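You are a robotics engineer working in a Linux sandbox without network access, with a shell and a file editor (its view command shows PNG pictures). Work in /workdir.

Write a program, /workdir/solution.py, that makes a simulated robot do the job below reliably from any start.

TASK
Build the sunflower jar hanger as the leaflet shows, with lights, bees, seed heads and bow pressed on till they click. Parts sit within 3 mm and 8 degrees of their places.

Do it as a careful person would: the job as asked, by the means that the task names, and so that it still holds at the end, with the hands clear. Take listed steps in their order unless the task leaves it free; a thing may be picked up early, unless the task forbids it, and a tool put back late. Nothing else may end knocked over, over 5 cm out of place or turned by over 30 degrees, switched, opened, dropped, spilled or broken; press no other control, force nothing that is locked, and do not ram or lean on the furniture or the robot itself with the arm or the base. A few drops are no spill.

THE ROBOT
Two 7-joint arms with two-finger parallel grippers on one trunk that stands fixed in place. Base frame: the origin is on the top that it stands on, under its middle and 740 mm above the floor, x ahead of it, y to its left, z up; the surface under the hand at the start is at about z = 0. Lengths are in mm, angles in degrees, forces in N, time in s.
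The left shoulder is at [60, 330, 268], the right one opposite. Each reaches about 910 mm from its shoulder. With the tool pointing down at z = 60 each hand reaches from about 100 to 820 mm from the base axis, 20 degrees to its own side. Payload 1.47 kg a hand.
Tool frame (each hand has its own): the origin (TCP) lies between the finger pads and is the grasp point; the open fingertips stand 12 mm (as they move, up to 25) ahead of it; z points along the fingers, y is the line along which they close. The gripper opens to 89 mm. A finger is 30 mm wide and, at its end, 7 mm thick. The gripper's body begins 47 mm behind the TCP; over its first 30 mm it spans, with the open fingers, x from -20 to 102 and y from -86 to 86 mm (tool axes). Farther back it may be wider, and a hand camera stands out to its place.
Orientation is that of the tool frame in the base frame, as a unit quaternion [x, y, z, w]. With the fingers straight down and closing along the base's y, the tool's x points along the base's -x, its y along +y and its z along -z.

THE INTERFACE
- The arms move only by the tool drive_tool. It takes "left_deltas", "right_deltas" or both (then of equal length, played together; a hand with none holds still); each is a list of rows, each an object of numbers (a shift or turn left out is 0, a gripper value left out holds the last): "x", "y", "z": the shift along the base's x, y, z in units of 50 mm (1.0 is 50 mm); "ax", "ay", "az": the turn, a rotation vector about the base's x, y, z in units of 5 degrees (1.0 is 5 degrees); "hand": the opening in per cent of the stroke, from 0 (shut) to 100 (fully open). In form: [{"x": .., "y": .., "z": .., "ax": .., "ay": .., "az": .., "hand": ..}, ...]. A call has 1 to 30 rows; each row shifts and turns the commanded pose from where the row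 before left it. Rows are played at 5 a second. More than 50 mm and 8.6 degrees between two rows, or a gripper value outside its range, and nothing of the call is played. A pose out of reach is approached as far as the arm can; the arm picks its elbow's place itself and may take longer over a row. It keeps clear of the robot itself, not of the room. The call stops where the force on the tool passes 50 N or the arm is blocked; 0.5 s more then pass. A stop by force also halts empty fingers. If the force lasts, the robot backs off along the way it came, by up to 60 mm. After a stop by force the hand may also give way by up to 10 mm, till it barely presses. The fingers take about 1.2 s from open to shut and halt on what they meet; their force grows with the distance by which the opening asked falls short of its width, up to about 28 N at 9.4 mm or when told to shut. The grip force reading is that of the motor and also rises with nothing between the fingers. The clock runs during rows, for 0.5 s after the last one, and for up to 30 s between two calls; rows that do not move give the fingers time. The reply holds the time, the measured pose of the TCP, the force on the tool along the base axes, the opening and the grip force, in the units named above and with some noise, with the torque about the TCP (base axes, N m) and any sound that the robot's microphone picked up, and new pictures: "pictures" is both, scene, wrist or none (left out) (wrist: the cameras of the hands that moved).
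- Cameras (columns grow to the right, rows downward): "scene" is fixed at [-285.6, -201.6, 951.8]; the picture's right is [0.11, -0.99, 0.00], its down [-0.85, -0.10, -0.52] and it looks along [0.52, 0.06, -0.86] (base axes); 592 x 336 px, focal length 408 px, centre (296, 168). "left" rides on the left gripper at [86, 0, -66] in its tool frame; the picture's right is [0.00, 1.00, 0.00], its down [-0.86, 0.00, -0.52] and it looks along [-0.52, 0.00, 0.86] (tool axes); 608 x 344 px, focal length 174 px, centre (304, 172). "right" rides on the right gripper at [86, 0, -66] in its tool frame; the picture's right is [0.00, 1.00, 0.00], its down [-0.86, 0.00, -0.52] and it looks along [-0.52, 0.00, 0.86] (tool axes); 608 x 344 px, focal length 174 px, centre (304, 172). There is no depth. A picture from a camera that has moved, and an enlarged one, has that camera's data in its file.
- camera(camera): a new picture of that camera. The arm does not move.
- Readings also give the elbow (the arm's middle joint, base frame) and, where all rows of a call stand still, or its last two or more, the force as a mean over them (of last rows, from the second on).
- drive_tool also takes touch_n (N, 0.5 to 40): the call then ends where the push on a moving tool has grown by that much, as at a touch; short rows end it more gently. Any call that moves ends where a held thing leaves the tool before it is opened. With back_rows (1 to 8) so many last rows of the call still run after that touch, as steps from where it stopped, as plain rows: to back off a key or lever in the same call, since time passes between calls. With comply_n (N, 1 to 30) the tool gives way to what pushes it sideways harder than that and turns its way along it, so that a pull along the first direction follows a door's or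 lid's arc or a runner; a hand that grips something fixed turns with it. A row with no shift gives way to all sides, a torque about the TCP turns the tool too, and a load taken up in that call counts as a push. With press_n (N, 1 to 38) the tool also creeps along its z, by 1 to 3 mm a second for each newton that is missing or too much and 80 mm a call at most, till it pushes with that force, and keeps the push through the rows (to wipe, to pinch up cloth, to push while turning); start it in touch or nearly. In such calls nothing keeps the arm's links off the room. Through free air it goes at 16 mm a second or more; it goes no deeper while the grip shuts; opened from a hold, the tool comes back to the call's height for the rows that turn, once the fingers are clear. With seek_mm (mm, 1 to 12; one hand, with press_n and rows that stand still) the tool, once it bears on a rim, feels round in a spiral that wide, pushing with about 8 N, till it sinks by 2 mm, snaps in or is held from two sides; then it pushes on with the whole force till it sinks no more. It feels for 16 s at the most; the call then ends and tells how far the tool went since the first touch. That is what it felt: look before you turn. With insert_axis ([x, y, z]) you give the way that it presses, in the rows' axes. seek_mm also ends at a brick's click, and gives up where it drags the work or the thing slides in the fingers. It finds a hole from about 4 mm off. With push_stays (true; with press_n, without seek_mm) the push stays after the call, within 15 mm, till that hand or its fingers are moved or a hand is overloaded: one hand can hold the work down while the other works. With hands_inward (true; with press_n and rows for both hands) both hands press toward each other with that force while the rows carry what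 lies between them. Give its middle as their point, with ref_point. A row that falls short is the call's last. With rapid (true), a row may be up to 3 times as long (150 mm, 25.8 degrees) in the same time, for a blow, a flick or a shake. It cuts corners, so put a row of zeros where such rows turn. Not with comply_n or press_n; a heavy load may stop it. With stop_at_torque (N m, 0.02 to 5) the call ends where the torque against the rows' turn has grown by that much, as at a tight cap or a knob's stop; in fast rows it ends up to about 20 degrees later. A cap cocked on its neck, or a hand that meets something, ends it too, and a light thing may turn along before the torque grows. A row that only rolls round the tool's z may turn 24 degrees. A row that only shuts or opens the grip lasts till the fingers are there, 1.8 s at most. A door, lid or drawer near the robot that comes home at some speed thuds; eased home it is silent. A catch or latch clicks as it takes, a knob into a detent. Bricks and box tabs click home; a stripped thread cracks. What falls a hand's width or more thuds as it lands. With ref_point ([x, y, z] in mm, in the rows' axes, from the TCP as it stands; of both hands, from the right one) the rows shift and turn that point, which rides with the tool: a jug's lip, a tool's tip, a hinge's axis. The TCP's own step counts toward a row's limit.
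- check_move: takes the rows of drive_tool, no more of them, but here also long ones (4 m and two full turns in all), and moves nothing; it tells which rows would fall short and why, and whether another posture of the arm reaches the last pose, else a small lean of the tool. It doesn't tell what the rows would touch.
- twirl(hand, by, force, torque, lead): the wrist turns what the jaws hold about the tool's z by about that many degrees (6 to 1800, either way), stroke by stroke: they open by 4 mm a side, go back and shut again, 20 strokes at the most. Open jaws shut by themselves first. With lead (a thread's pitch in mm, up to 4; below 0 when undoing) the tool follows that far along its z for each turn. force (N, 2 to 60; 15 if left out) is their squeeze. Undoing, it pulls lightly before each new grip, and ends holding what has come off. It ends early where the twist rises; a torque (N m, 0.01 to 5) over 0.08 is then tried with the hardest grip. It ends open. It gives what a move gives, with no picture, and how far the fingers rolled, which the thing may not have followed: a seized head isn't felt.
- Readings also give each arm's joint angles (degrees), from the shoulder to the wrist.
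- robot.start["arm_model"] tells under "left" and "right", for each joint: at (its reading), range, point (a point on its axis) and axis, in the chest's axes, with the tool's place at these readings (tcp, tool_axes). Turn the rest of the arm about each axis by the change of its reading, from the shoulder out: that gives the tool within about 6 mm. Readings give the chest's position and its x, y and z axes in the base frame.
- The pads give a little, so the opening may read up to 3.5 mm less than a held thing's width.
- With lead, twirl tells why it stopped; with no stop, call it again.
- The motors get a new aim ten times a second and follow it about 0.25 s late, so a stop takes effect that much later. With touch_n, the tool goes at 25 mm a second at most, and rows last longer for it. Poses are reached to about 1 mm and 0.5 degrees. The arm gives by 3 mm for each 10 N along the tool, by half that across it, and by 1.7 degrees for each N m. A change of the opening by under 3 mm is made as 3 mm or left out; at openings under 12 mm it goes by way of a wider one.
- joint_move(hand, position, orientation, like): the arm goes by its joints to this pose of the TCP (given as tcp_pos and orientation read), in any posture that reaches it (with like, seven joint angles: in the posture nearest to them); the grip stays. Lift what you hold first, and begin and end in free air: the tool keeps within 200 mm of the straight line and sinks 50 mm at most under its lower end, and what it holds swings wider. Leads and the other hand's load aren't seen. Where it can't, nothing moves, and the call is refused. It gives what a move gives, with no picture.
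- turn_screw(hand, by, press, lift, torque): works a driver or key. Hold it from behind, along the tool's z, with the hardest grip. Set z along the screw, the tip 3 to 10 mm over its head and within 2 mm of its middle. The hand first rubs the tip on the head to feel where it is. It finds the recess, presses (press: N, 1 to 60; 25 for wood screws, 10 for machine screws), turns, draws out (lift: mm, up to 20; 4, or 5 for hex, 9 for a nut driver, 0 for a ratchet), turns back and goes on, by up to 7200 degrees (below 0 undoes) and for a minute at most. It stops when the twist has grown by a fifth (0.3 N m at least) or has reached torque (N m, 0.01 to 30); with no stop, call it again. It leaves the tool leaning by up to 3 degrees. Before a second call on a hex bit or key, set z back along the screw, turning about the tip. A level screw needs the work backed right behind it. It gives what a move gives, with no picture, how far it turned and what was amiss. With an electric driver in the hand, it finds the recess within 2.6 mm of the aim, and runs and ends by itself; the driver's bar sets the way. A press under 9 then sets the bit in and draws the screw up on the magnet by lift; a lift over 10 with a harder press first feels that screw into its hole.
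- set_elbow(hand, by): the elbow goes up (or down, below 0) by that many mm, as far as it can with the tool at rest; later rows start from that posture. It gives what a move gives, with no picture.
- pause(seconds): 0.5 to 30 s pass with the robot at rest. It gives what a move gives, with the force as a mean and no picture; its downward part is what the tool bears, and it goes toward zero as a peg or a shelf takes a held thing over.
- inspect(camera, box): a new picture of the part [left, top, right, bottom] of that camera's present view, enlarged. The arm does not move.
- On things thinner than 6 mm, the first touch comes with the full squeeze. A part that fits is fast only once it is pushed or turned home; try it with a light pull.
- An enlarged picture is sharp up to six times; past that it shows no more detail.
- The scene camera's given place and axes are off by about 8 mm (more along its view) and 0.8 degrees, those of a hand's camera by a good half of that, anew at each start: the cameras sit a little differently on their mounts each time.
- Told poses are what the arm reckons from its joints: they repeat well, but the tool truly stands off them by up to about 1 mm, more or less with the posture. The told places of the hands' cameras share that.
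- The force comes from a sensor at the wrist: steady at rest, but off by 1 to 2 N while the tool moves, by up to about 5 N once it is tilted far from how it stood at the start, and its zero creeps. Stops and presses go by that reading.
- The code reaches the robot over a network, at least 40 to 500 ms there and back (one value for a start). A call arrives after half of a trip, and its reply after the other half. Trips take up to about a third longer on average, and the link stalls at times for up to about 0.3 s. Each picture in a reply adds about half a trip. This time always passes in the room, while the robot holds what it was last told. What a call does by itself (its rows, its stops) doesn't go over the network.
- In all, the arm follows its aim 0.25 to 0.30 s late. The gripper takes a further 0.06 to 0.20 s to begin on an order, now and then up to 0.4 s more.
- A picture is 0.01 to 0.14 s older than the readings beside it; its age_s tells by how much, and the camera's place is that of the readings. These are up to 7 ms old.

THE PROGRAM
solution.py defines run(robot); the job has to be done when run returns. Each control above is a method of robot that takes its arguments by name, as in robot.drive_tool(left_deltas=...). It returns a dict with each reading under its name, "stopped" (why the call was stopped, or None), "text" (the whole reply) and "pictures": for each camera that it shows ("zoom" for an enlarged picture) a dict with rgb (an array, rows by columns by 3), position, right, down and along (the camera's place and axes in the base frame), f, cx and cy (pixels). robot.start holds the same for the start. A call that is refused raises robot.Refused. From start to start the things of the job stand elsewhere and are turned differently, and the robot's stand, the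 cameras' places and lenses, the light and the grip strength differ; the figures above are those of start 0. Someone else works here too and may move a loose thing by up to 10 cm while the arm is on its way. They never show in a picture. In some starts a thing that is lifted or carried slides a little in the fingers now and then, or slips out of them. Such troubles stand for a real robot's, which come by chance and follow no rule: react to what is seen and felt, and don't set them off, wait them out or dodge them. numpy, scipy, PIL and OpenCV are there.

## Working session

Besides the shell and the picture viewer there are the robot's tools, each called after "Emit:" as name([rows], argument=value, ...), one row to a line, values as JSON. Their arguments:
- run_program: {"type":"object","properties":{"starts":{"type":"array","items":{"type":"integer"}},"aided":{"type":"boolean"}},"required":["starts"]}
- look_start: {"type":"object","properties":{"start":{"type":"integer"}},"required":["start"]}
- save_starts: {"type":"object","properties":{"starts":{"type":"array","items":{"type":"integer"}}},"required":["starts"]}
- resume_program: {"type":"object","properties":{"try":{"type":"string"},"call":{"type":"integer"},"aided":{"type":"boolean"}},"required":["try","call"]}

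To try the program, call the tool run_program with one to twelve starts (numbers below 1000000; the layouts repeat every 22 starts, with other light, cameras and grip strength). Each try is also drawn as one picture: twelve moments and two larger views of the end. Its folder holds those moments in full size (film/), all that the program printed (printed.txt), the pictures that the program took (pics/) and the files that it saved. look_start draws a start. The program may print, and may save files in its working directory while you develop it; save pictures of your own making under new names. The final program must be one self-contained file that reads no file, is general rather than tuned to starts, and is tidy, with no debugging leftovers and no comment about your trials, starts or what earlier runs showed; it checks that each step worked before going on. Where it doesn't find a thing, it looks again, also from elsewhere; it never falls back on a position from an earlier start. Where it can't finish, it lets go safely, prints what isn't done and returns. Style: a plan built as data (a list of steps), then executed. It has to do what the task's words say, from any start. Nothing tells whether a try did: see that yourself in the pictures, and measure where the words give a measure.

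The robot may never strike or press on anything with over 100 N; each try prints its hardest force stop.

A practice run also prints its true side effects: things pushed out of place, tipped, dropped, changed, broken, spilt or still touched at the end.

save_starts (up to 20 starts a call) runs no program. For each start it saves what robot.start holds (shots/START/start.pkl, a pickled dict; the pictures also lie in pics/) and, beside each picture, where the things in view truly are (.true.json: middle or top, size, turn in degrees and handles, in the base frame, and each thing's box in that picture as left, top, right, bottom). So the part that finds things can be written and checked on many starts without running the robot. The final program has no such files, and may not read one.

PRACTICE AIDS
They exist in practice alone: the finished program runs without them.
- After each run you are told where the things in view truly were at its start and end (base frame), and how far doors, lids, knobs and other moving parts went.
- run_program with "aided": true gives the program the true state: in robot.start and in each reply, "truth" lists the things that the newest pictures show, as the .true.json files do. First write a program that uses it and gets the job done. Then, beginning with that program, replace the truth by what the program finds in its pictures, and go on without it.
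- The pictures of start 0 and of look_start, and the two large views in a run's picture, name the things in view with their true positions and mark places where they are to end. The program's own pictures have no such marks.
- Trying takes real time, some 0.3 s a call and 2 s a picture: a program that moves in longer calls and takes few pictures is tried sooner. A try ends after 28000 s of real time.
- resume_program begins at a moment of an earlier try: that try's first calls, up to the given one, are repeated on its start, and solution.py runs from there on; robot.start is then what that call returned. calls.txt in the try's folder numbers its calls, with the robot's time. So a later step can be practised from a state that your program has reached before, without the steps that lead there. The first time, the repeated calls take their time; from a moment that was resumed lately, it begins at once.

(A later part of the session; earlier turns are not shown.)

```bash
cd /workdir; cat dev/src/70_mover.py dev/src/75_scout.py dev/src/80_planner.py dev/src/95_run.py
```

```text
class Mover(Body):
    """Takes the hands from place to place without touching anything."""

    def __init__(self, robot):
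        super().__init__(robot)
        self.leaflet, self.parked = None, set()
        self.refused = {hand: [] for hand in HANDS}

    def obstacles(self, without):
        return np.zeros((0, 3))

    def load(self, hand):
        return None

    def space(self, hand):
        """The room for that arm as things are now."""
        return Space(hand, self.leaflet, self.balls(OTHER[hand]), self.obstacles(()), self.opening(hand),
                     self.load(hand), self.refused[hand])

    def space_for(self, hand, opening, without=()):
        """The room for that arm with that opening, once the other one has made way."""
        return Space(hand, self.leaflet, self.balls(OTHER[hand])[:2], self.obstacles(without), opening, None, self.refused[hand])

    def go(self, hand, q):
        """Move the arm to that posture by a free way."""
        way = self.space(hand).route(self.joints(hand), q)
        try:
            if way is None:
                raise Trouble(f"there is no free way for the {hand} arm")
            self.parked.discard(hand)
            for a, b in zip(way, way[1:]):
                for leg in short_legs(hand, a, b):
                    stopped = self.swing(hand, leg)
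                    if stopped:
                        raise Trouble(f"the {hand} arm was stopped on its way: {stopped}")
        except Dropped:
            raise
        except Trouble:
            self.refused[hand].append(q)
            raise

    def travel(self, hand, q, opening=None):
        """Get the other arm out of the way, set the fingers and go to that posture."""
        self.park(OTHER[hand], np.vstack([self.balls(hand, q) - [0, 0, down, 0] for down in (0, HOVER)]))
        if opening is not None and abs(self.opening(hand) - opening) > 2:
            self.grip(hand, opening)
        self.go(hand, q)

    def rise(self, hand):
        """Lift a hand that stands low straight up, clear of the work."""
        height = self.space(hand).height(self.tool(hand))
        if height < HOVER - 5:
            self.shift(hand, [0, 0, HOVER + 5 - height], step=15)

    def park(self, hand, needed=FIXED_BALLS[-1:]):
        """Fold the arm up over its own base, facing away from the other one and clear of the balls that it needs."""
        def hindrance(q):
            balls = self.balls(hand, q)[2:]
            return max(50 - gap_between(balls[:, :3], balls[:, 3], needed[:, :3], needed[:, 3]), 0)

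        if hand in self.parked and hindrance(None) < 10:
            return
        side, roll = (1 if hand == "left" else -1), self.joints(hand)[6] * SENSE[hand][6]
        options = np.array([[side * out, lean, 0, 75, 0, 105 - lean, np.clip(roll + turn, -150, 150)]
                            for out in range(0, 151, 15) for lean in (-25, -5, 15) for turn in (0, 60, -60, 120, -120)])
        cost = np.abs(side * options[:, 0] - 75) / 15 + np.abs(options[:, 6] - roll) / 60 + options[:, 1] / 20
        options = options * SENSE[hand]
        cost += sum(4 * (np.abs(options - q).max(1) < 10) for q in self.refused[hand]) + np.array(list(map(hindrance, options)))
        self.go(hand, options[np.argmin(cost + np.maximum(15 - self.space(hand).gap(options), 0))])
        self.parked.add(hand)

    def view(self, hand, point, distance, slopes=(0, 15, 30), yaws=AROUND):
        """Aim the hand's camera at the point, as steeply as can be; returns whether that was possible."""
        options = [(yaw, slope) for slope in slopes for yaw in yaws]
        tools = []
        for yaw, slope in options:
            R = downward(yaw, slope - 31.1)
            tools.append(pose(point - R @ (CAMERA_MOUNT[:3, 3] + distance * CAMERA_MOUNT[:3, 2]), R))
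        costs, q = self.space_for(hand, STROKE).reach(tools, self.joints(hand), rise=0)
        costs += np.abs(np.array(options)[:, 1]) / 30
        if np.isinf(costs.min()):
            return False
        self.travel(hand, q[np.argmin(costs)])
        if self.opening(hand) < STROKE - 5:
            self.grip(hand, STROKE)
        return True
class Scout(Mover):
    """Knows where things are, and looks for them."""

    def __init__(self, robot):
        super().__init__(robot)
        self.board, self.things, self.clutter = None, [], np.zeros((0, 3))
        self.done, self.views = [], []
        self.cells = self.doubt = self.seen = None

    @property
    def fitted(self):
        return [Thing(step.kind, self.board.pose @ step.seat) for step in self.done]

    def obstacles(self, without):
        """Points on all but these things; the board and whatever bears them count as a little lower than they are."""
        clouds = [self.clutter + [0, 0, 6]]
        for thing in [self.board, *self.fitted, *self.things] if self.board else []:
            if thing not in without:
                bears = thing is self.board or any(thing.bears(other) for other in without)
                clouds.append(thing.cloud - 3 * bears * UP)
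        return np.vstack(clouds)

    def get_bearings(self):
        """Find the leaflet and the board, turning the hands if need be, and calibrate both cameras."""
        pictures = [self.picture(data, name) for name, data in self.robot.start["pictures"].items()]
        for turn in (40, -80, None):
            self.leaflet = find_leaflet(pictures)
            poses, share = max((rough_boards(p) for p in pictures), key=lambda found: found[1])
            if self.leaflet is not None and share > 0.15:
                break
            if turn is None:
                raise Trouble("the leaflet and the board can't be found")
            for hand in HANDS:
                self.shift(hand, [0, 0, 30, 0, 0, turn], touch_n=10)
                pictures.append(self.look(hand))
        self.board = Thing(BOARD, poses[0])
        views = [view for hand in sorted(HANDS, key=lambda hand: -norm(SHOULDER[hand] - self.board.middle))
                 for view in self.calibrate(hand)]
        self.leaflet = find_leaflet(views, self.leaflet)
        self.lay_out_cells()

    def calibrate(self, hand):
        """Find how the camera sits on its mount, from views of the board from several sides; returns these."""
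        wholes, views, yaws = [], [], list(range(0, 360, 20))
        for along, slopes in ((0, (25, 10, 40)), (100, (10, 25)), (-100, (35, 20)), (0, (5, 20))) * 2:
            aim = apply(self.board.pose, [along, 0, BOARD_TOP])
            try:
                if len(views) == 4 or not (self.view(hand, aim, 240, slopes, yaws or AROUND)
                                           or self.view(hand, aim, 280, (10, 30, 45))):
                    continue
            except Trouble:
                continue
            wholes.append(self.look(hand))
            if not views:
                self.find_board(wholes[0])
            views.append(self.enlarge(wholes[-1], self.board.points, 8, 4, 2))
            yaws = [yaw for yaw in yaws if abs(wrap(yaw - yaw_of(self.tool(hand)) - 180)) > 55]
        start = self.board.pose

        def place(x, picture):
            return picture.camera @ inverse(twist(x[:6])) @ inverse(picture.camera) @ start @ flat(*x[6:])

        x, found = fit(views, BOARD.shape, place, [5, 5, 5, 0.6, 0.6, 0.6, 20, 20, 0.02, 5], (12, 6, 3, 1.5, 0.7, 0.7))
        if found < 0.6 * BOARD.clear:
            raise Trouble(f"the {hand} camera can't be calibrated on the board")
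        self.mount_error[hand], self.board.pose = twist(x[:6]), start @ flat(*x[6:])
        self.calibrated.add(hand)
        return [replace(whole, camera=whole.camera @ self.mount_error[hand]) for whole in wholes]

    def find_board(self, whole):
        """Look for the board all over the picture."""
        guesses = [refine([whole], Thing(BOARD, T), [10, 10, 5, 1, 1, 4], (12, 6, 3, 1.5))
                   for T in [*rough_boards(whole)[0], self.board.pose]]
        self.board.pose = levelled(max(guesses, key=lambda guess: guess[1])[0].pose)

    def sight_board(self, whole, near, covered=()):
        """Measure the board anew, most closely round a point."""
        whole = replace(whole, hidden=whole.hidden.copy())
        for thing in [*self.fitted, *covered]:
            whole.hide(thing.points)
        pictures = [whole, self.enlarge(whole, near[None], 70, 3)]
        for reaches in ((3, 1.5, 0.7), (6, 3, 1.5, 0.7)):
            board, quality = refine(pictures, Thing(BOARD, levelled(self.board.pose)), [3, 3, 1, 0.1, 0.1, 1], reaches)
            if quality > GOOD:
                self.board.pose = board.pose
                return
            self.find_board(whole)
        raise Trouble("the board can't be made out")

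    def on_table(self, points):
        """Whether the points lie over the table, and not behind the leaflet."""
        x, y, _ = np.moveaxis(apply(inverse(self.leaflet), points), -1, 0)
        behind = (x > -3) & (np.abs(y) < LEAFLET_SIZE[0] / 2 + 5)
        return (x > TABLE[0][0] + 10) & (x < TABLE[0][1] - 10) & (np.abs(y) < TABLE[1][1] - 10) & ~behind

    def lay_out_cells(self):
        """Points all over the table, and how likely each is to hold something unknown that the hands can reach."""
        (x0, x1), (y0, y1) = TABLE
        self.cells = apply(self.leaflet, level(np.mgrid[x0:x1 + 30:30, y0:y1 + 30:30].reshape(2, -1).T, 0))
        reach = np.min([norm(self.cells[:, :2] - SHOULDER[hand][:2]) for hand in HANDS], 0)
        taken = (norm(self.cells[:, None] - FIXED_BALLS[:, :3]) < FIXED_BALLS[:, 3] + 10).any(1)
        self.doubt = (self.on_table(self.cells) & ~taken) * np.clip((900 - reach) / 150, 0, 1)
        self.seen = np.zeros(len(self.cells), bool)

    def take_stock(self, whole, middle, radius, tiles=1, slant=2.0, covered=()):
        """Bring what is known up to date, within that radius of the middle."""
        def of_interest(points):
            rays = points - whole.camera[:3, 3]
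            return (self.on_table(points) & (norm(rays[..., :2]) < -slant * rays[..., 2])
                    & (norm(points[..., :2] - middle[:2]) < radius))

        whole = replace(whole, hidden=whole.hidden.copy())
        half, length = LEAFLET_SIZE[0] / 2 + 4, LEAFLET_SIZE[1] + 4
        whole.hide(apply(self.leaflet, on_leaflet(np.array([-half, half, half, -half]), np.array([0, 0, length, length]))))
        for thing in covered:
            whole.hide(apply(thing.pose, box(thing.kind.shape.points.min(0), thing.kind.shape.points.max(0), 2)))
        area = level(np.mgrid[-radius:radius:25j, -radius:radius:25j].reshape(2, -1).T + middle[:2], 6)
        area = area[of_interest(area) & whole.shows(whole.project(area))]
        if not len(area):
            return
        picture = self.enlarge(whole, area, radius / 12, 4, tiles)
        top = Map(picture, area[:, :2].min(0) - radius / 12, area[:, :2].max(0) + radius / 12, 1.0, of_interest)
        kept = [thing for thing in self.things if top.sees(thing.cloud).mean() < 0.7]
        found, unknown = top.things([self.board, *self.fitted, *kept])
        self.things = kept + found
        self.clutter = np.vstack([self.clutter[~top.sees(self.clutter)], unknown])
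        for thing in self.things:
            self.clutter = self.clutter[cKDTree(thing.cloud[:, :2]).query(self.clutter[:, :2])[0] > 8]
        seen = top.sees(self.cells + [0, 0, 6])
        whole_cell = np.all([top.sees(self.cells + [x, y, 6]) for x in (-20, 20) for y in (-20, 20)], 0)
        self.seen |= seen
        self.doubt *= np.where(whole_cell, 0.04, np.where(seen, 0.4, 1.0))
        if len(unknown):
            self.suspect(unknown[::10], 25, 0.5)

    def suspect(self, points, spread, doubt):
        """Note that something unknown may lie round these points."""
        distance = cKDTree(np.reshape(points, (-1, 3))[:, :2]).query(self.cells[:, :2])[0]
        self.doubt = np.maximum(self.doubt, doubt * np.exp(-(distance / spread) ** 2) * (self.doubt > 0))

    def survey(self):
        """Look at the table where something unknown is likeliest, from another side than before."""
        want = self.doubt / (1 + (norm(self.cells - self.board.middle) / 500) ** 2)
        target = self.cells[np.argmax(np.exp(-(norm(self.cells[:, None] - self.cells) / 170) ** 2) @ want * want ** 0.3)]
        self.doubt *= 1 - 0.6 * np.exp(-(norm(self.cells - target) / 60) ** 2)
        before = [yaw for place, yaw in self.views if norm(place - target) < 130][-3:]
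        yaws = [yaw for yaw in AROUND if all(abs(wrap(yaw - other)) > 40 for other in before)]
        for height, some in ((370, yaws), (260, yaws), (370, AROUND)):
            for hand in sorted(HANDS, key=lambda hand: abs(norm(SHOULDER[hand] - target) - 450) + 150 * (hand in self.parked)):
                if self.view(hand, target, height, (0, 15, 30, 45), some):
                    self.views.append((target, yaw_of(self.tool(hand)) + 180))
                    return self.take_stock(self.look(hand), target, 1.2 * height, 4, 1.25)
# ---------------------------------------------------------------- planning how to move a part

@dataclass(eq=False)
class Step:
    name: str
    kind: Kind
    seat: np.ndarray  # the part's place on the board
    entry: float  # how far over its seat it first meets the board's pin or hole
    clicks: bool = False


@dataclass(eq=False)
class Transfer:
    """One pick and place."""
    thing: Thing
    hand: str
    hold: Hold
    tool: np.ndarray  # in the thing's frame
    opening: float
    posture: np.ndarray  # in which the hand stands over the thing
    cost: float
    spot: np.ndarray = None  # the pose in which the thing is set down, unless it goes to its seat
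    troubles: int = 0


class Planner(Scout):
    """Chooses the part, the hand and the grip, and where to set a part down in between."""

    def costs(self, space, poses, tools, per_degree=1 / 15):
        """What it takes to grip a thing in each pose (rows) at each tool pose (columns), and the postures over it."""
        tools = np.asarray(poses)[:, None] @ tools
        costs, postures = space.reach(tools, self.joints(space.hand))
        return costs + per_degree * lean_of(tools), postures

    def grips(self, thing, without=()):
        """The ways in which the hands can take the thing where it lies, the easiest first."""
        if any(thing.bears(other) for other in self.things if other not in without):
            return []
        ways = []
        for hand in HANDS:
            for hold in (hold for hold in thing.kind.holds if hold.rest is thing.rest):
                left = np.arange(len(hold.tools))
                for spare, penalty in ((12, 0.0), (7, 1.5)):
                    space = self.space_for(hand, hold.width + spare, (thing, *without))
                    costs, postures = (a[0] for a in self.costs(space, [thing.pose], hold.tools[left]))
                    ways += [Transfer(thing, hand, hold, tool, hold.width + spare, q, cost + penalty + 0.4 * (hand in self.parked))
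                             for tool, q, cost in zip(hold.tools[left], postures, costs) if np.isfinite(cost)]
                    left = left[np.isinf(costs)]
                    if not len(left):
                        break
        return sorted(ways, key=lambda way: way.cost)

    def seat_costs(self, step, hand, tools, without):
        """What it takes to bring the part to its seat with each of these grips."""
        space = self.space_for(hand, step.kind.holds[0].width + 8, without)
        return self.costs(space, step.kind.alike(self.board.pose @ step.seat), tools)[0].min(0)

    def spots(self, thing):
        """Free places on the table, those with room round them and on the way to the board first."""
        taken = np.vstack([self.obstacles((thing,))[::4], self.cells[~self.seen | (self.doubt == 0)]])
        room = cKDTree(taken[:, :2]).query(self.cells[:, :2])[0] - max(thing.kind.shape.radius, 20)
        cost = (norm(self.cells - thing.middle) + norm(self.cells - self.board.middle)) / 300 + np.maximum(70 - room, 0) / 15
        chosen = []
        for k in np.argsort(cost):
            if room[k] > 15 and len(chosen) < 30 and all(norm(self.cells[k] - other) > 55 for other, _ in chosen):
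                chosen.append((self.cells[k], cost[k]))
        return chosen

    def by_way_of_table(self, ways, rest, step=None):
        """The best of these ways to set their thing down in that rest; with a step, so that it can go on to its seat."""
        tools = np.array([rest @ way.tool for way in ways]).reshape(-1, 4, 4)
        possible = (tools[:, 2, 2] < -0.25) & (apply(tools, box((-15, 0, 20), (15, 0, 25)))[..., 2].min(1, initial=1) > -3)
        ways = [way for way, good in zip(ways, possible) if good]
        ways = [way for hand in HANDS for way in [way for way in ways if way.hand == hand][:4]]
        if not ways:
            return None
        thing, last = ways[0].thing, ways[0].thing.kind.holds[0]
        spaces = [self.space_for(way.hand, way.hold.width + 12, (thing,)) for way in ways]
        onward = []
        for hand in HANDS if step else ():
            costs = self.seat_costs(step, hand, last.tools, (thing,))
            best = np.argsort(costs)[:min(4, np.isfinite(costs).sum())]
            onward += [(self.space_for(hand, last.width + 12, (thing,)), last.tools[best], costs[best])] * (len(best) > 0)
        found = []
        for spot, spot_cost in self.spots(thing):
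            poses = np.array([flat(*spot, yaw) @ rest for yaw in AROUND])
            after = np.min([(self.costs(space, poses, tools)[0] + costs).min(1) for space, tools, costs in onward]
                           + [np.full(len(poses), np.inf if step else 0.0)], 0)
            if np.isinf(after.min()):
                continue
            totals = np.array([way.cost + spot_cost + after + self.costs(space, poses, way.tool[None], 1 / 40)[0][:, 0]
                               for way, space in zip(ways, spaces)])
            k, turn = np.unravel_index(np.argmin(totals), totals.shape)
            if np.isfinite(totals[k, turn]):
                found.append(replace(ways[k], cost=totals[k, turn], spot=poses[turn]))
            if len(found) == 4:
                break
        return min(found, key=lambda way: way.cost, default=None)

    def aside(self, ways):
        """The best of these ways to put their thing out of the way, upright if that can be."""
        return self.by_way_of_table(ways, UPRIGHT) or (self.by_way_of_table(ways, ways[0].hold.rest) if ways else None)

    def plan(self, step):
        """The next transfer that brings a part for that step nearer to its seat, or None."""
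        seated = Thing(step.kind, self.board.pose @ step.seat)
        near_seat = cKDTree(seated.cloud[:, :2])
        for other in self.things:
            if other.kind is not step.kind and near_seat.query(other.cloud[:, :2])[0].min() < 3:
                return self.aside(self.grips(other))
        parts = {thing: self.grips(thing) for thing in self.things if thing.kind is step.kind}
        direct = []
        for hand in HANDS:
            for thing in parts:
                ways = [way for way in parts[thing] if way.hand == hand and way.hold.rest is UPRIGHT]
                costs = self.seat_costs(step, hand, np.array([way.tool for way in ways]), (thing,)) if ways else ()
                direct += [replace(way, cost=way.cost + cost) for way, cost in zip(ways, costs) if np.isfinite(cost)]
        if direct:
            return min(direct, key=lambda way: way.cost)
        free = sorted((ways for ways in parts.values() if ways), key=lambda ways: ways[0].cost)
        for ways in free:
            transfer = self.by_way_of_table(ways, UPRIGHT, step)
            if transfer:
                return transfer
        for ways in free:
            transfer = self.aside(ways)
            if transfer:
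                return transfer
        for thing in parts:
            for other in sorted(self.things, key=lambda other: norm(other.middle - thing.middle))[1:4]:
                transfer = self.grips(thing, (other,)) and self.aside(self.grips(other))
                if transfer:
                    return transfer
        return None
# ---------------------------------------------------------------- the job, in the leaflet's order

PLAN = [
    *(Step(f"leaf {n}", LEAF, flat(x, y, BOARD_TOP, yaw), 8.8) for n, (x, y, yaw) in enumerate(LEAF_PLACES, 1)),
    Step("welcome plate", PLATE, flat(-82, -52, BOARD_TOP), 8.7),
    Step("raffia band", BAND, flat(-139, 0, BOARD_TOP), 17),
    *(Step(f"bee {n}", BEE, flat(*at, BOARD_TOP), 5.3, True) for n, at in enumerate(BEE_PINS, 1)),
    *(Step(f"light {n}", LIGHT, flat(*at, 4), 8, True) for n, at in enumerate(LIGHT_HOLES, 1)),
    *(Step(f"{size} orange ring", RINGS[size, "orange"], flat(*at, 22), 31) for size, at in POSTS.items()),
    *(Step(f"{size} yellow ring", RINGS[size, "yellow"], flat(*at, 34, 180 / 14), 19) for size, at in POSTS.items()),
    *(Step(HEADS[size].name, HEADS[size], flat(*at, 46), 7, True) for size, at in POSTS.items()),
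    Step("bow", BOW, flat(*BAND_PINS[0], 23), 6, True),
]


def run(robot):
    worker = Worker(robot)
    try:
        worker.get_bearings()
        for step in PLAN:
            worker.carry_out(step)
    except Trouble as trouble:
        print(f"Stopped: {trouble}.")
    for hand in HANDS:
        worker.rise(hand)
        worker.park(hand)
    missing = [step.name for step in PLAN if step not in worker.done]
    print("Not done: " + ", ".join(missing) if missing else "The jar hanger is built.")
```

```bash
cd /workdir; cat dev/src/45_fit.py dev/src/50_finding.py; cat dev/dbg.py dev/wrapper.py dev/sumr.py
```

```text
# ---------------------------------------------------------------- matching shapes to pictures

def misfit(colours, paint, gloom=1.0):
    """How far colours lie from what a paint (given by its number) may look like, in standard deviations."""
    nominal, (low, high, scatter) = PALETTE[paint, :3], np.moveaxis(PALETTE[paint, 3:], -1, 0)
    shade = np.clip((colours * nominal).sum(-1) / (nominal ** 2).sum(-1), gloom * low, high)
    return norm(colours - shade[..., None] * nominal) / scatter


def draw(picture, shape, T):
    """The number of the piece that each pixel shows (-1 for none), and the corners of each piece's outline."""
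    pixels = np.float32(picture.project(apply(T, shape.points)))
    labels, outlines = np.full(picture.hidden.shape, -1, np.int16), {}
    for k in np.lexsort((-norm(apply(T, shape.middles) - picture.camera[:3, 3]), shape.layers[:-1])).tolist():
        index = np.arange(shape.first[k], shape.first[k + 1])
        index = index[pixels[index, 0] > -1e4]
        if len(index) > 2:
            outlines[k] = index[cv2.convexHull(pixels[index], returnPoints=False)[:, 0]]
            cv2.fillConvexPoly(labels, np.int32(np.round(pixels[outlines[k]] * 16)), k, shift=4)
    return labels, outlines


def edges(picture, shape, T, spacing=4.0):
    """Points on the shape's visible edges: place on the shape, pixel, outward normal, paint inside and outside."""
    labels, outlines = draw(picture, shape, T)
    corners, rows = picture.project(apply(T, shape.points)), [np.zeros((0, 6))]
    for k, index in outlines.items():
        index = np.r_[index, index[0]]
        sides = np.diff(corners[index], axis=0)
        run = np.r_[0, np.cumsum(np.minimum(norm(sides), 1500))]
        at = np.interp(np.arange(spacing / 2, run[-1], spacing), run, np.arange(len(run)))
        side, share = at.astype(int), at[:, None] % 1
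        rows.append(np.c_[shape.points[index[side]] * (1 - share) + shape.points[index[side + 1]] * share,
                          unit(sides[side, ::-1] * [1, -1]), np.full(len(at), k)])
    rows = np.vstack(rows)
    pixels = picture.project(apply(T, rows[:, :3]))
    seen = picture.shows(pixels - 3 * rows[:, 3:5]) & picture.shows(pixels + 3 * rows[:, 3:5])
    points, normals, piece, pixels = rows[seen, :3], rows[seen, 3:5], rows[seen, 5].astype(int), pixels[seen]
    inner, outer = (labels[tuple(np.int32(np.round(pixels + s * normals)).T[::-1])] for s in (-1.3, 2.0))
    keep = (inner == piece) & ((shape.paints[outer] != shape.paints[piece]) | (shape.layers[outer] != shape.layers[piece]))
    return points[keep], pixels[keep], normals[keep], shape.paints[piece[keep]], shape.paints[outer[keep]]


def edge_profiles(picture, pixels, normals, inside, outside, reach):
    """Along each normal: the places (pixels from the start) of steps in colour, and how well each suits the paints."""
    steps = np.arange(-reach - 3, reach + 4)
    line = pixels[:, None] + steps[:, None] * normals[:, None]
    colours = sample(picture.colours, line)
    step = norm(colours[:, 2:] - colours[:, :-2])
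    before, here, after = step[:, 1:-3], step[:, 2:-2], step[:, 3:-1]
    places = steps[3:-3] + np.clip(0.5 * (before - after) / np.minimum(before - 2 * here + after, -1e-6), -0.5, 0.5)
    inner, outer = colours[:, 1:-5], colours[:, 5:-1]

    def suits(colours, paint):
        return 1 / (1 + (misfit(colours, paint[:, None], picture.gloom) / 3.5) ** 2)

    beyond = np.where(outside[:, None] < 0, 1.2 - 0.6 * suits(outer, inside), 0.3 + 0.7 * suits(outer, outside))
    faint = 0.05 * (0.4 + norm(colours[:, 3:-3]))
    worth = here ** 2 / (here ** 2 + faint ** 2) * suits(inner, inside) * np.minimum(beyond, 1)
    return places, worth * (here >= before) * (here > after) * picture.shows(line[:, 3:-3])


def fit(pictures, shape, place, doubt, reaches=(4.0, 1.5, 0.7)):
    """Fit a shape's edges to pictures.

    place(x, picture) is the shape's pose for the unknowns x, which lie near 0 within about doubt.
    Returns x, and the share of the edges that were found.
    """
    doubt = np.asarray(doubt, float)
    x, found = np.zeros(len(doubt)), 0.0
    for reach in reaches:
        slopes, places, worths, blurs, bold = [], [], [], [], []
        for whole in pictures:
            T = place(x, whole)
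            p = whole.crop(apply(T, shape.points), 2 * reach + 3, 7 / reach)
            points, pixels, normals, inside, outside = edges(p, shape, T) if p else [()] * 5
            if len(points) < 8:
                continue
            scale = p.scale(apply(T, points))[:, None]
            at, worth = edge_profiles(p, pixels, normals, inside, outside, 8)
            moved = np.array([p.project(apply(place(x + 0.01 * e, whole), points)) for e in np.eye(len(x))])
            slopes.append(((moved - pixels) * normals).sum(-1).T / 0.01 / scale)
            places.append(at / scale)
            worths.append(worth)
            blurs.append(1 / scale)
            bold.append(np.where(inside == outside, 0.2, 1.0))
        if not slopes:
            return x, 0.0
        J, places, worths, pixel = (np.vstack(a) for a in (slopes, places, worths, blurs))
        dx, rows = np.zeros(len(x)), np.arange(len(J))
        for width in np.repeat([1.0, 0.5, 0.25], 3) * reach:
            width = np.maximum(width, pixel)
            weights = worths / (1 + ((places - (J @ dx)[:, None]) / width) ** 2) ** 2
            best = weights.argmax(1)
            w = weights[rows, best] / (pixel[:, 0] + 0.2) ** 2
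            dx = np.linalg.solve(J.T * w @ J + np.diag(doubt ** -2), J.T * w @ places[rows, best] - x / doubt ** 2)
        x = x + dx
        found = np.average((worths * (np.abs(places - (J @ dx)[:, None]) < 0.25 + pixel)).max(1), weights=np.hstack(bold))
    return x, found
# ---------------------------------------------------------------- finding things in pictures

LEVEL = np.array([1, 1, 0.01, 0.01, 0.01, 1])
GOOD = 0.72  # least quality of a fit that counts


def refine(pictures, thing, doubt, reaches, squash=1.0, sunk=0.0):
    """Fit a thing to pictures, moving it along and about the base's axes; returns it and the quality of the fit."""
    shape = thing.kind.shape.above(sunk) if sunk > 0 else thing.kind.shape
    pivot = pose(thing.middle)
    start, squashed = inverse(pivot) @ thing.pose, np.diag([squash, 1, 1, 1])
    x, found = fit(pictures, shape, lambda x, _: pivot @ twist(x) @ start @ squashed, doubt, reaches)
    return Thing(thing.kind, pivot @ twist(x) @ start), found / thing.kind.clear


class Map:
    """A picture as seen from straight above, and what is still unexplained in it."""

    def __init__(self, picture, low, high, step, of_interest=None):
        self.picture, self.step, self.top = picture, step, picture.from_above(low, high, step=step)
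        self.seen = np.float32(self.top.hidden == 0)
        if of_interest:
            pixels = np.moveaxis(np.indices(self.seen.shape)[::-1], 0, -1)
            self.seen *= of_interest(self.top.at_height(pixels, 6.0))
        table = (self.seen * greyish(self.top.colours, 0.1))[..., None]
        self.colours = self.top.colours / np.maximum(
            (smooth(self.top.colours * table, 30 / step) + 0.02) / (smooth(table, 30 / step)[..., None] + 0.02), 0.1)
        self.costs = {}
        self.open = self.cost(list(PAINTS).index("table")).copy()

    def cost(self, paint):
        """For each pixel, 0 if it looks like that paint, up to 1 if it doesn't."""
        if paint not in self.costs:
            self.costs[paint] = self.seen * np.minimum(misfit(self.colours, paint) / 3.5, 1) ** 2
        return self.costs[paint]

    def paints(self, thing):
        return thing.kind.shape.paints[draw(self.top, thing.kind.shape, thing.pose)[0]]

    def explain(self, thing):
        paints = self.paints(thing)
        self.open = np.where(cv2.erode(np.uint8(paints >= 0), np.ones((5, 5))), self.seen, self.open)
        for paint in np.unique(paints[paints >= 0]):
            area = cv2.dilate(np.uint8(paints == paint), np.ones((5, 5))) > 0
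            self.open[area] = np.minimum(self.open, self.cost(paint))[area]

    def sees(self, points):
        pixels = self.top.project(points)
        return self.top.shows(pixels, 0) & (sample(self.seen, pixels) > 0.5)

    def patches(self, least):
        """Masks of the unexplained patches that are at least that wide."""
        size = max(round(least / self.step), 1)
        mask = cv2.morphologyEx(np.uint8(self.open > 0.55), cv2.MORPH_OPEN, np.ones((size, size)))
        count, labels = cv2.connectedComponents(cv2.dilate(mask, np.ones((7, 7))))
        return [(labels == k) & (mask > 0) for k in range(1, count)]

    def matches(self, kind, rest, patch):
        """Places on the patch where that kind would explain most, turn by turn: (area explained, share of it, pose)."""
        rows, columns = np.nonzero(patch)
        pixel = np.array([columns.min() + columns.max(), rows.min() + rows.max()]) // 2
        middle = self.top.at_height(pixel, 6.0)
        points = apply(rest, kind.shape.points)
        half = int((norm(points[:, :2]).max() + points[:, 2].max()) / self.step) + 2
        span = np.array([np.ptp(columns), np.ptp(rows)]) // 2 + int(8 / self.step)
        canvas = replace(self.top, centre=self.top.centre - pixel + half, hidden=np.zeros((2 * half + 1,) * 2, np.uint8))
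        shift = np.c_[np.eye(2), span + half - pixel]
        gains = {paint: cv2.warpAffine(np.float32(self.open - self.cost(paint)), shift, 2 * (span + half) + 1)
                 for paint in np.unique(kind.shape.paints[:-1])}
        step = np.clip(np.degrees(3 * self.step / norm(points[:, :2]).max()), 5, 20)
        found = []
        for yaw in kind.yaws(step) if rest[2, 2] > 0.9 else np.arange(0, 360, 20):
            T = flat(*middle[:2], 0, yaw) @ rest
            paints = kind.shape.paints[draw(canvas, kind.shape, T)[0]]
            total = sum(cv2.matchTemplate(gain, np.float32(paints == paint), cv2.TM_CCORR) for paint, gain in gains.items())
            _, best, _, at = cv2.minMaxLoc(total)
            found.append((best * self.step ** 2, best / max((paints >= 0).sum(), 1),
                          flat(*(np.array(at) - span) * self.step * [1, -1]) @ T))
        return sorted(found, key=lambda match: -match[0])

    def recognise(self, patch, others):
        """The thing that explains most of the patch and whose edges are there, or None."""
        options = []
        for kind in LOOSE_KINDS:
            gain = self.open[patch] - np.min([self.cost(paint)[patch] for paint in set(kind.shape.paints[:-1])], 0)
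            if np.maximum(gain, 0).sum() * self.step ** 2 > 0.1 * kind.shape.area:
                options += [(kind, self.matches(kind, rest, patch)) for rest in kind.rests]
        best, best_quality, least_gain = None, GOOD, 0.0
        for kind, matches in sorted(options, key=lambda option: -option[1][0][0]):
            gain, share, _ = matches[0]
            if gain < least_gain or share < 0.08:
                continue
            guesses = [self.settle(Thing(kind, T), others) for T in distinct([T for _, _, T in matches], kind.guesses)]
            for keep, reaches in ((4, (4,)), (1, (3, 1.5, 1))):
                fits = sorted((refine([self.picture], guess, LEVEL * [4, 4, 1, 1, 1, 12], reaches) for guess in guesses),
                              key=lambda found: -found[1])
                guesses = [thing for thing, _ in fits[:keep]]
            if fits[0][1] > best_quality:
                (best, best_quality), least_gain = fits[0], max(least_gain, 0.7 * gain)
        return best if best and self.sees(best.cloud).mean() > 0.55 else None

    def settle(self, thing, others):
        """Slide the thing along the line of sight till it rests on the table or on the others."""
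        line = self.picture.camera[:3, 3] - thing.middle
        for other in sorted(others, key=lambda other: -other.pose[2, 3] - other.kind.deck):
            moved = Thing(thing.kind, pose(line * (other.pose[2, 3] + other.kind.deck) / line[2]) @ thing.pose)
            if other.kind.deck and other.covers(moved.middle):
                return moved
        return thing

    def things(self, others):
        """The things that the picture shows besides the others, and points on whatever else stands out."""
        found, rest = [], np.zeros_like(self.open, bool)
        for other in others:
            self.explain(other)
        patches = self.patches(5)
        while patches:
            patch = max(patches, key=np.sum)
            thing = self.recognise(patch, others + found)
            if thing and all(norm(thing.middle - other.middle) > 6 for other in found):
                found.append(thing)
                self.explain(thing)
            else:
                rest |= patch
            patches = [patch for patch in self.patches(5) if (patch & ~rest).any()]
        unknown = cv2.morphologyEx(np.uint8(rest & (self.open > 0.55)), cv2.MORPH_OPEN, np.ones((7, 7)))
        return found, self.top.at_height(3 * np.argwhere(unknown[::3, ::3])[:, ::-1], 6.0)


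def distinct(poses, count):
    """The first few of these poses that are turned well apart."""
    chosen = []
    for T in poses:
        if len(chosen) < count and all(apart(T, other)[1] > min(35, 300 / count) for other in chosen):
            chosen.append(T)
    return chosen


def rough_boards(picture):
    """The likeliest poses of the board in a picture, and the share of the board that they explain."""
    top = Map(picture, (-300, -900), (950, 900), 4.0)
    blue = top.open - top.cost(list(PAINTS).index("blue")) > 0.4
    count, labels = cv2.connectedComponents(cv2.morphologyEx(np.uint8(blue), cv2.MORPH_OPEN, np.ones((4, 4))))
    if count < 2:
        return [], 0.0
    patch = cv2.dilate(np.uint8(labels == 1 + np.bincount(labels.ravel())[1:].argmax()), np.ones((30, 30)))
    matches = top.matches(BOARD, np.eye(4), patch)
    return distinct([T for _, _, T in matches], 2), matches[0][1]
"dev wrapper: trace.txt, ov/*.jpg overlays, pics pickles, worker states"
from kit import *
from surv import tname
import main, traceback, io
OBJ={}
for k in [BOARD,*LOOSE_KINDS]:
    OBJ['k'+k.name]=k
    for i,h in enumerate(k.holds): OBJ[f'h{i}{k.name}']=h
for s in PLAN: OBJ['s'+s.name]=s
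IDS={id(v):k for k,v in OBJ.items()}
class P(pickle.Pickler):
    def persistent_id(s,o): return IDS.get(id(o))
class U(pickle.Unpickler):
    def persistent_load(s,k): return OBJ[k]
def dump(o,f): P(open(f,'wb')).dump(o)
def undump(f): return U(open(f,'rb')).load()
def r1(a,n=1): return np.round(np.asarray(a,float),n).tolist()
def instrument(robot,resume=None):
    R=Logged(robot); out=open('trace.txt','w'); os.makedirs('ov',exist_ok=True); os.makedirs('st',exist_ok=True); S=dict(w=None,fits=[],t0=time.time())
    def tr(*a): print(f"[{R.n} {S['w'].reading.get('t',0):.0f}s]",*a,file=out,flush=True)
    def wrapm(cls,name,before=None,after=None):
        old=getattr(cls,name)
        def f(self,*a,**k):
            S['w']=self; c0=time.process_time(); ctx=before(self,*a,**k) if before else None
            try: r=old(self,*a,**k)
            except Trouble as e:
                if after and name in('sight_held','sight_board'): save(name+'_FAIL')
                raise
            if after: after(self,r,ctx,time.process_time()-c0,*a,**k)
            return r
        setattr(cls,name,f)
    oldref=main.refine
    def refine(pictures,thing,*a,**k):
        r=oldref(pictures,thing,*a,**k); S['fits'].append((pictures,thing,r)); return r
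    main.refine=refine
    def save(name,best=None):
        if not S['fits']: return 0
        pics,guess,(th,q)=best or max(S['fits'],key=lambda f:f[2][1]); p=pics[-1]
        im=overlay(p,[th],1,14); 
        if max(im.shape)<400: im=overlay(p,[th],400/max(im.shape),14)
        cv2.putText(im,'%d %s q%.2f'%(R.n,th.kind.name,q),(2,14),0,0.5,(0,0,255),1); cv2.imwrite(f'ov/{R.n:04d}_{name}.jpg',im)
        dump(dict(pics=[pack(p) for p in pics],guess=guess,thing=th,q=q,truth=list(R.truth.values()),board=S['w'].board.pose,held=S['w'].held),f'st/{R.n:04d}_{name}.pkl')
        return q
    def clear(s,*a,**k): S['fits']=[]; R.truth={}
    def truthof(th):
        c=[t for t in R.truth.values() if tname(t)==th.kind.name and 'centre' in t]
        if not c: return ''
        t=min(c,key=lambda t:norm(np.array(t['centre'])-th.middle)); return '' if norm(np.array(t['centre'])-th.middle)>40 else f"T{t['centre']} y{t['yaw']} tilt{t['tilt']} z{t['foot_top_z']}"
    def desc(th): return f'{th.kind.name}@{r1(th.middle)} y{yaw_of(th.pose):.1f} l{lean_of(th.pose):.1f}'
    W=main.Worker
    wrapm(W,'get_bearings',after=lambda s,r,c,dt:tr('bearings leaflet',r1(s.leaflet[:2,3]),r1(yaw_of(s.leaflet)),desc(s.board),truthof(s.board),'cpu%.0f'%dt))
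    def b_held(s,whole): clear(s); return s.held.tool.copy()
    wrapm(W,'sight_held',b_held,lambda s,r,c,dt,whole:tr('  held q%.2f'%save('held'),'n',len(S['fits']),'moved',r1(difference(inverse(c),inverse(s.held.tool))),'w',s.opening(s.held.hand),desc(r),truthof(r)))
    def b_board(s,*a,**k): clear(s); return s.board.pose.copy()
    wrapm(W,'sight_board',b_board,lambda s,r,c,dt,whole,near,*a:tr('  board q%.2f'%save('board'),'n',len(S['fits']),'moved',r1(apply(s.board.pose@inverse(c),near)-near),r1(difference(c,s.board.pose)[3:],2)))
    def b_stock(s,*a,**k): clear(s); S['map']=None; return list(s.things)
    oldthings=main.Map.things
    def things(self,others):
        r=oldthings(self,others); S['map']=(self,others,*r); return r
    main.Map.things=things
    def a_stock(s,r,old,dt,whole,middle,radius,*a,**k):
        if not S['map']: return tr('  stock nothing')
        m,others,th,unk=S['map']
        tr('  stock',r1(middle[:2],0),radius,'cpu%.0f'%dt,'found',[f'{t.kind.name}{r1(t.middle[:2],0)}' for t in th] if len(th)>2 else [desc(t)+' '+truthof(t) for t in th],'unk',len(unk),'known',len(s.things))
        im=np.clip(m.colours[...,::-1]*150,0,255).astype(np.uint8); im[m.seen==0]//=3; k=2 if radius<200 else 1; im=cv2.resize(im,None,fx=k,fy=k)
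        for t in th:
            for a in edges(m.top,t.kind.shape,t.pose,2.5)[1]: cv2.circle(im,tuple(np.int32(((a+.5)*k-.5)*16)),8,(255,0,255),-1,cv2.LINE_AA,4)
            cv2.putText(im,t.kind.name,tuple(np.int32(m.top.project(t.middle)*k+[10,-20])),0,0.4,(255,0,0),1)
        for a in m.top.project(unk): cv2.circle(im,tuple(np.int32(a*k)),1,(0,0,255),-1)
        cv2.putText(im,'%d'%R.n,(2,14),0,0.5,(0,0,255),1); cv2.imwrite(f'ov/{R.n:04d}_stock.jpg',im)
        dump(dict(pics=[pack(m.picture)],middle=middle,radius=radius,others=others,found=th,truth=list(R.truth.values())),f'st/{R.n:04d}_stock.pkl')
    wrapm(W,'take_stock',b_stock,a_stock)
    def a_plan(s,t,c,dt,step): tr(' plan',step.name,'cpu%.0f'%dt,*([desc(t.thing),t.hand,'c%.1f'%t.cost,'tilt%.0f'%lean_of(t.thing.pose@t.tool),'open',t.opening,'' if t.spot is None else f'-> {r1(t.spot[:2,3],0)}'] if t else ['None']))
    wrapm(W,'plan',after=a_plan)
    wrapm(W,'pick',after=lambda s,r,c,dt,t:tr('  picked w',s.opening(t.hand)))
    wrapm(W,'lower',after=lambda s,r,c,dt,hand,goal,force,*a:tr('  lower F',force,'left %.1f'%r,'off',r1(s.tool(hand)[:2,3]-goal[:2,3]),'F',r1(s.force(hand))))
    wrapm(W,'press',before=lambda s,*a:s.clicks,after=lambda s,r,c,dt,*a:tr('  PRESS',a[0].name,r,'clicks',s.clicks-c))
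    def a_sits(s,ok,c,dt,step,guess,whole,within):
        q=save('sits' if s.held else 'check',S['fits'][-1]); seat=s.board.pose@step.seat; th=S['fits'][-1][2][0]
        rel=min((difference(np.eye(4),inverse(T)@th.pose) for T in step.kind.alike(seat)),key=lambda d:norm(d[3:]))
        tr('  sits' if s.held else '  CHECK',step.name,ok,'q%.2f'%q,'rel',r1(rel),desc(th),truthof(th))
    wrapm(W,'sits',clear,a_sits)
    def b_step(s,step):
        tr('STEP',step.name,'real %.0f'%(time.time()-S['t0'])); dump({k:v for k,v in s.__dict__.items() if k!='robot' and k!='reading'}|dict(reading={k:v for k,v in s.reading.items() if k not in('pictures','truth')}),f'st/{R.n:04d}_state.pkl')
    wrapm(W,'carry_out',b_step)
    def b_rec(s,t):
        tr('TROUBLE',type(t).__name__,t); dump({k:v for k,v in s.__dict__.items() if k!='robot' and k!='reading'}|dict(reading={k:v for k,v in s.reading.items() if k not in('pictures','truth')}),f'st/{R.n:04d}_trouble.pkl')
    wrapm(W,'recover',b_rec)
    if resume:
        def gb(self): S['w']=self; st=undump(resume); self.__dict__.update(st)
        W.get_bearings=gb
    main.print=lambda *a:(tr('PRINT',*a),'Not done' in a[0] and print(a[0][:60]))
    try: main.run(R)
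    except Exception: traceback.print_exc(file=sys.stdout); traceback.print_exc(file=out)
    if S['w']: tr('END real %.0f'%(time.time()-S['t0']))
def restore(f):
    st=undump(f); w=main.Worker.__new__(main.Worker); w.__dict__.update(st); return w
import sys; sys.path.insert(0,'/workdir/dev')
import dbg
def run(robot): dbg.instrument(robot)
import sys,glob,re
for d in sorted(glob.glob(f'/workdir/runs/{sys.argv[1]}_start*')):
    L=open(d+'/trace.txt').read().split('\n'); step=''; out=[]; last=None
    for l in L:
        m=re.match(r'\[(\d+) (\d+)s\] +(.*)',l)
        if not m:
            if l.strip(): out.append(l[:100])
            continue
        t=m[3]
        if t.startswith('STEP'): step=t[5:t.index(' real')]; low=0
        if t.startswith('TROUBLE'):
            if t==last: out[-1]+='+'
            else: out.append(f'{m[1]} {step}: {t.split(" ",2)[2][:70]}')
            last=t
        if t.startswith('lower F 4'):
            low+=1
            if low==3: out.append(f'{m[1]} {step}: 3+ lowerings')
        if t.startswith('PRESS') and 'clicks 0' in t: out.append(f'{m[1]} {t}')
        if t.startswith(('CHECK','sits')) and 'False' in t: out.append(f'{m[1]} {t[:90]}')
        if t.startswith('PRINT') and (':' not in t or 'Not done' in t or 'Stopped' in t): out.append(t[6:70])
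        if t.startswith('END'): out.append(f'{m[2]}s {t}')
    print(d[14:],' | '.join(out))
```

```bash
cd /workdir; for s in 5 16; do echo == $s; awk '/STEP bow/{f=1} f' runs/024_start$s/trace.txt | cut -c1-190 | grep -v stock | head -60; done
```

```text
== 5
[1071 1492s] STEP bow real 1533
[1071 1492s]  plan bow cpu0 bow@[587.9, 286.2, 8.0] y-54.1 l0.0 left c2.9 tilt0 open 32 
[1086 1519s] PRINT bow: the part slipped out of the fingers
[1086 1519s] TROUBLE Dropped the part slipped out of the fingers
[1087 1522s]  plan bow cpu0 None
[1099 1527s]  plan bow cpu0 bow@[582.1, 283.7, 8.0] y-56.6 l0.0 left c1.6 tilt0 open 32 
[1111 1550s] PRINT bow: the part slipped out of the fingers
[1111 1550s] TROUBLE Dropped the part slipped out of the fingers
[1112 1553s]  plan bow cpu0 None
[1128 1559s]  plan bow cpu0 bow@[574.4, 273.4, 8.0] y-64.2 l0.0 left c1.0 tilt0 open 32 
[1140 1584s] PRINT bow: the part slipped out of the fingers
[1140 1584s] TROUBLE Dropped the part slipped out of the fingers
[1141 1587s]  plan bow cpu0 None
[1157 1592s]  plan bow cpu0 bow@[576.8, 274.9, 8.0] y-62.2 l0.0 left c0.7 tilt0 open 32 
[1169 1616s] PRINT bow: the part slipped out of the fingers
[1169 1616s] TROUBLE Dropped the part slipped out of the fingers
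[1171 1620s]  plan bow cpu0 None
[1188 1630s]  plan bow cpu0 bow@[579.3, 273.9, 8.0] y-59.7 l0.0 left c1.5 tilt0 open 32 
[1200 1655s] PRINT bow: the part slipped out of the fingers
[1200 1655s] TROUBLE Dropped the part slipped out of the fingers
[1201 1658s]  plan bow cpu0 None
[1213 1663s]  plan bow cpu0 bow@[584.2, 272.7, 8.0] y-57.2 l0.0 left c1.6 tilt0 open 32 
[1225 1686s]   picked w 16.0
[1230 1693s]   held q1.23 n 1 moved [-0.6, 0.4, 0.7, -0.3, -1.7, 1.7] w 19.2 bow@[405.0, -70.2, 47.0] y-92.3 l1.8 
[1231 1693s]   board q0.88 n 1 moved [0.1, -0.2, 0.7] [-0.05, 0.01, -0.04]
[1234 1699s]   lower F 4 left 4.2 off [-0.1, -0.2] F [-0.8, 0.0, 0.7]
[1239 1702s]   held q1.22 n 1 moved [-0.4, -0.1, 0.4, 0.3, -0.1, 0.2] w 19.2 bow@[405.6, -70.6, 48.4] y-91.0 l0.3 
[1240 1702s]   board q0.78 n 1 moved [-0.3, 0.1, -0.4] [-0.02, 0.01, 0.02]
[1243 1708s]   lower F 4 left 3.6 off [-0.4, -0.5] F [-0.9, 0.1, 0.8]
[1246 1710s]   sits bow False q1.16 rel [0.1, -0.1, 4.0, -0.4, -0.5, -0.0] bow@[405.7, -71.0, 35.0] y-90.6 l0.7 
[1251 1714s]   held q1.24 n 1 moved [-0.3, -0.2, 0.4, -0.0, -0.0, -0.2] w 19.2 bow@[405.9, -70.9, 48.2] y-90.4 l0.3 
[1252 1714s]   board q0.78 n 1 moved [0.1, 0.1, -0.2] [0.01, 0.0, 0.01]
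[1255 1720s]   lower F 4 left 4.8 off [-0.1, -0.0] F [-0.7, -0.5, 1.0]
[1260 1723s]   held q1.22 n 1 moved [-0.3, -0.0, -0.2, 0.2, 0.1, 0.4] w 19.2 bow@[406.0, -71.3, 49.2] y-90.9 l0.1 
[1261 1723s]   board q0.79 n 1 moved [0.1, -0.1, 0.3] [-0.01, 0.01, 0.0]
[1264 1729s]   lower F 4 left 2.5 off [-0.9, 0.3] F [-1.0, -0.4, 0.5]
[1267 1730s]   sits bow True q1.16 rel [0.2, -1.4, 2.8, 0.5, -0.0, 0.2] bow@[404.4, -71.2, 33.9] y-90.4 l0.4 
[1274 1744s]   lower F 3 left 1.3 off [-0.1, -0.2] F [-1.1, 0.0, 1.4]
[1279 1752s]   lower F 3 left 0.2 off [0.7, -0.0] F [-0.9, -0.6, 1.2]
[1280 1753s]   PRESS bow ('left', np.float64(1.1000000000000014)) clicks 1
[1284 1756s]   board q0.91 n 1 moved [-0.3, 0.2, 0.4] [0.05, -0.02, -0.06]
[1285 1756s]   CHECK bow True q1.07 rel [0.4, 0.4, 0.5, 0.7, -0.7, 1.8] bow@[405.9, -70.9, 32.0] y-88.9 l1.0 
[1287 1762s] PRINT The jar hanger is built.
[1287 1762s] END real 1791
== 16
[1007 1286s] STEP bow real 1371
[1007 1286s]  plan bow cpu0 bow@[328.4, 363.6, 8.0] y-46.6 l0.0 left c5.2 tilt0 open 32 
[1022 1313s]   picked w 15.9
[1022 1313s] PRINT bow: the bow can't be brought to its place in this grip
[1022 1313s] TROUBLE Trouble the bow can't be brought to its place in this grip
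[1022 1313s] PRINT bow: the bow can't be brought to its place in this grip
[1022 1313s] TROUBLE Trouble the bow can't be brought to its place in this grip
[1028 1322s]   lower F 2 left -0.2 off [0.1, 0.2] F [-0.4, -0.3, 0.0]
[1031 1326s]  plan bow cpu0 bow@[252.6, 79.7, 8.0] y-90.0 l0.0 right c5.0 tilt14 open 32 
[1046 1352s] PRINT bow: the part slipped out of the fingers
[1046 1352s] TROUBLE Dropped the part slipped out of the fingers
[1047 1354s]  plan bow cpu0 bow@[253.1, 80.7, 8.0] y-88.9 l0.0 right c3.5 tilt14 open 32 
[1058 1369s] PRINT bow: the part slipped out of the fingers
[1058 1369s] TROUBLE Dropped the part slipped out of the fingers
[1059 1370s]  plan bow cpu0 bow@[249.0, 84.1, 8.0] y-84.9 l0.0 right c3.5 tilt14 open 32 
[1071 1385s]   picked w 15.2
[1076 1391s]   held q0.97 n 1 moved [0.6, -0.8, -0.2, 3.5, 1.7, -1.9] w 15.9 bow@[276.0, -317.7, 48.3] y89.0 l4.2 
[1077 1391s]   board q0.93 n 1 moved [-0.2, -0.5, 0.2] [-0.01, -0.01, -0.07]
[1080 1397s]   lower F 4 left 2.4 off [0.1, -0.2] F [0.9, -0.4, 0.0]
[1083 1398s]   sits bow True q0.94 rel [0.5, -0.2, 2.6, -1.4, -1.9, 0.3] bow@[275.5, -318.2, 33.2] y88.3 l2.3 
[1094 1419s]   lower F 3 left 1.3 off [-0.2, -0.5] F [-0.3, -0.3, 0.7]
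[1099 1427s]   lower F 3 left 0.2 off [0.6, -0.3] F [-0.3, -0.4, 0.7]
[1100 1428s]   PRESS bow ('left', np.float64(1.1000000000000014)) clicks 1
[1104 1431s]   board q0.93 n 1 moved [0.4, -0.1, 0.6] [-0.0, -0.01, -0.01]
[1105 1431s]   CHECK bow True q0.97 rel [0.3, 0.2, 0.5, 0.5, -0.4, -0.9] bow@[275.8, -318.5, 32.0] y87.0 l0.6 
[1109 1439s] PRINT The jar hanger is built.
[1109 1439s] END real 1513
```

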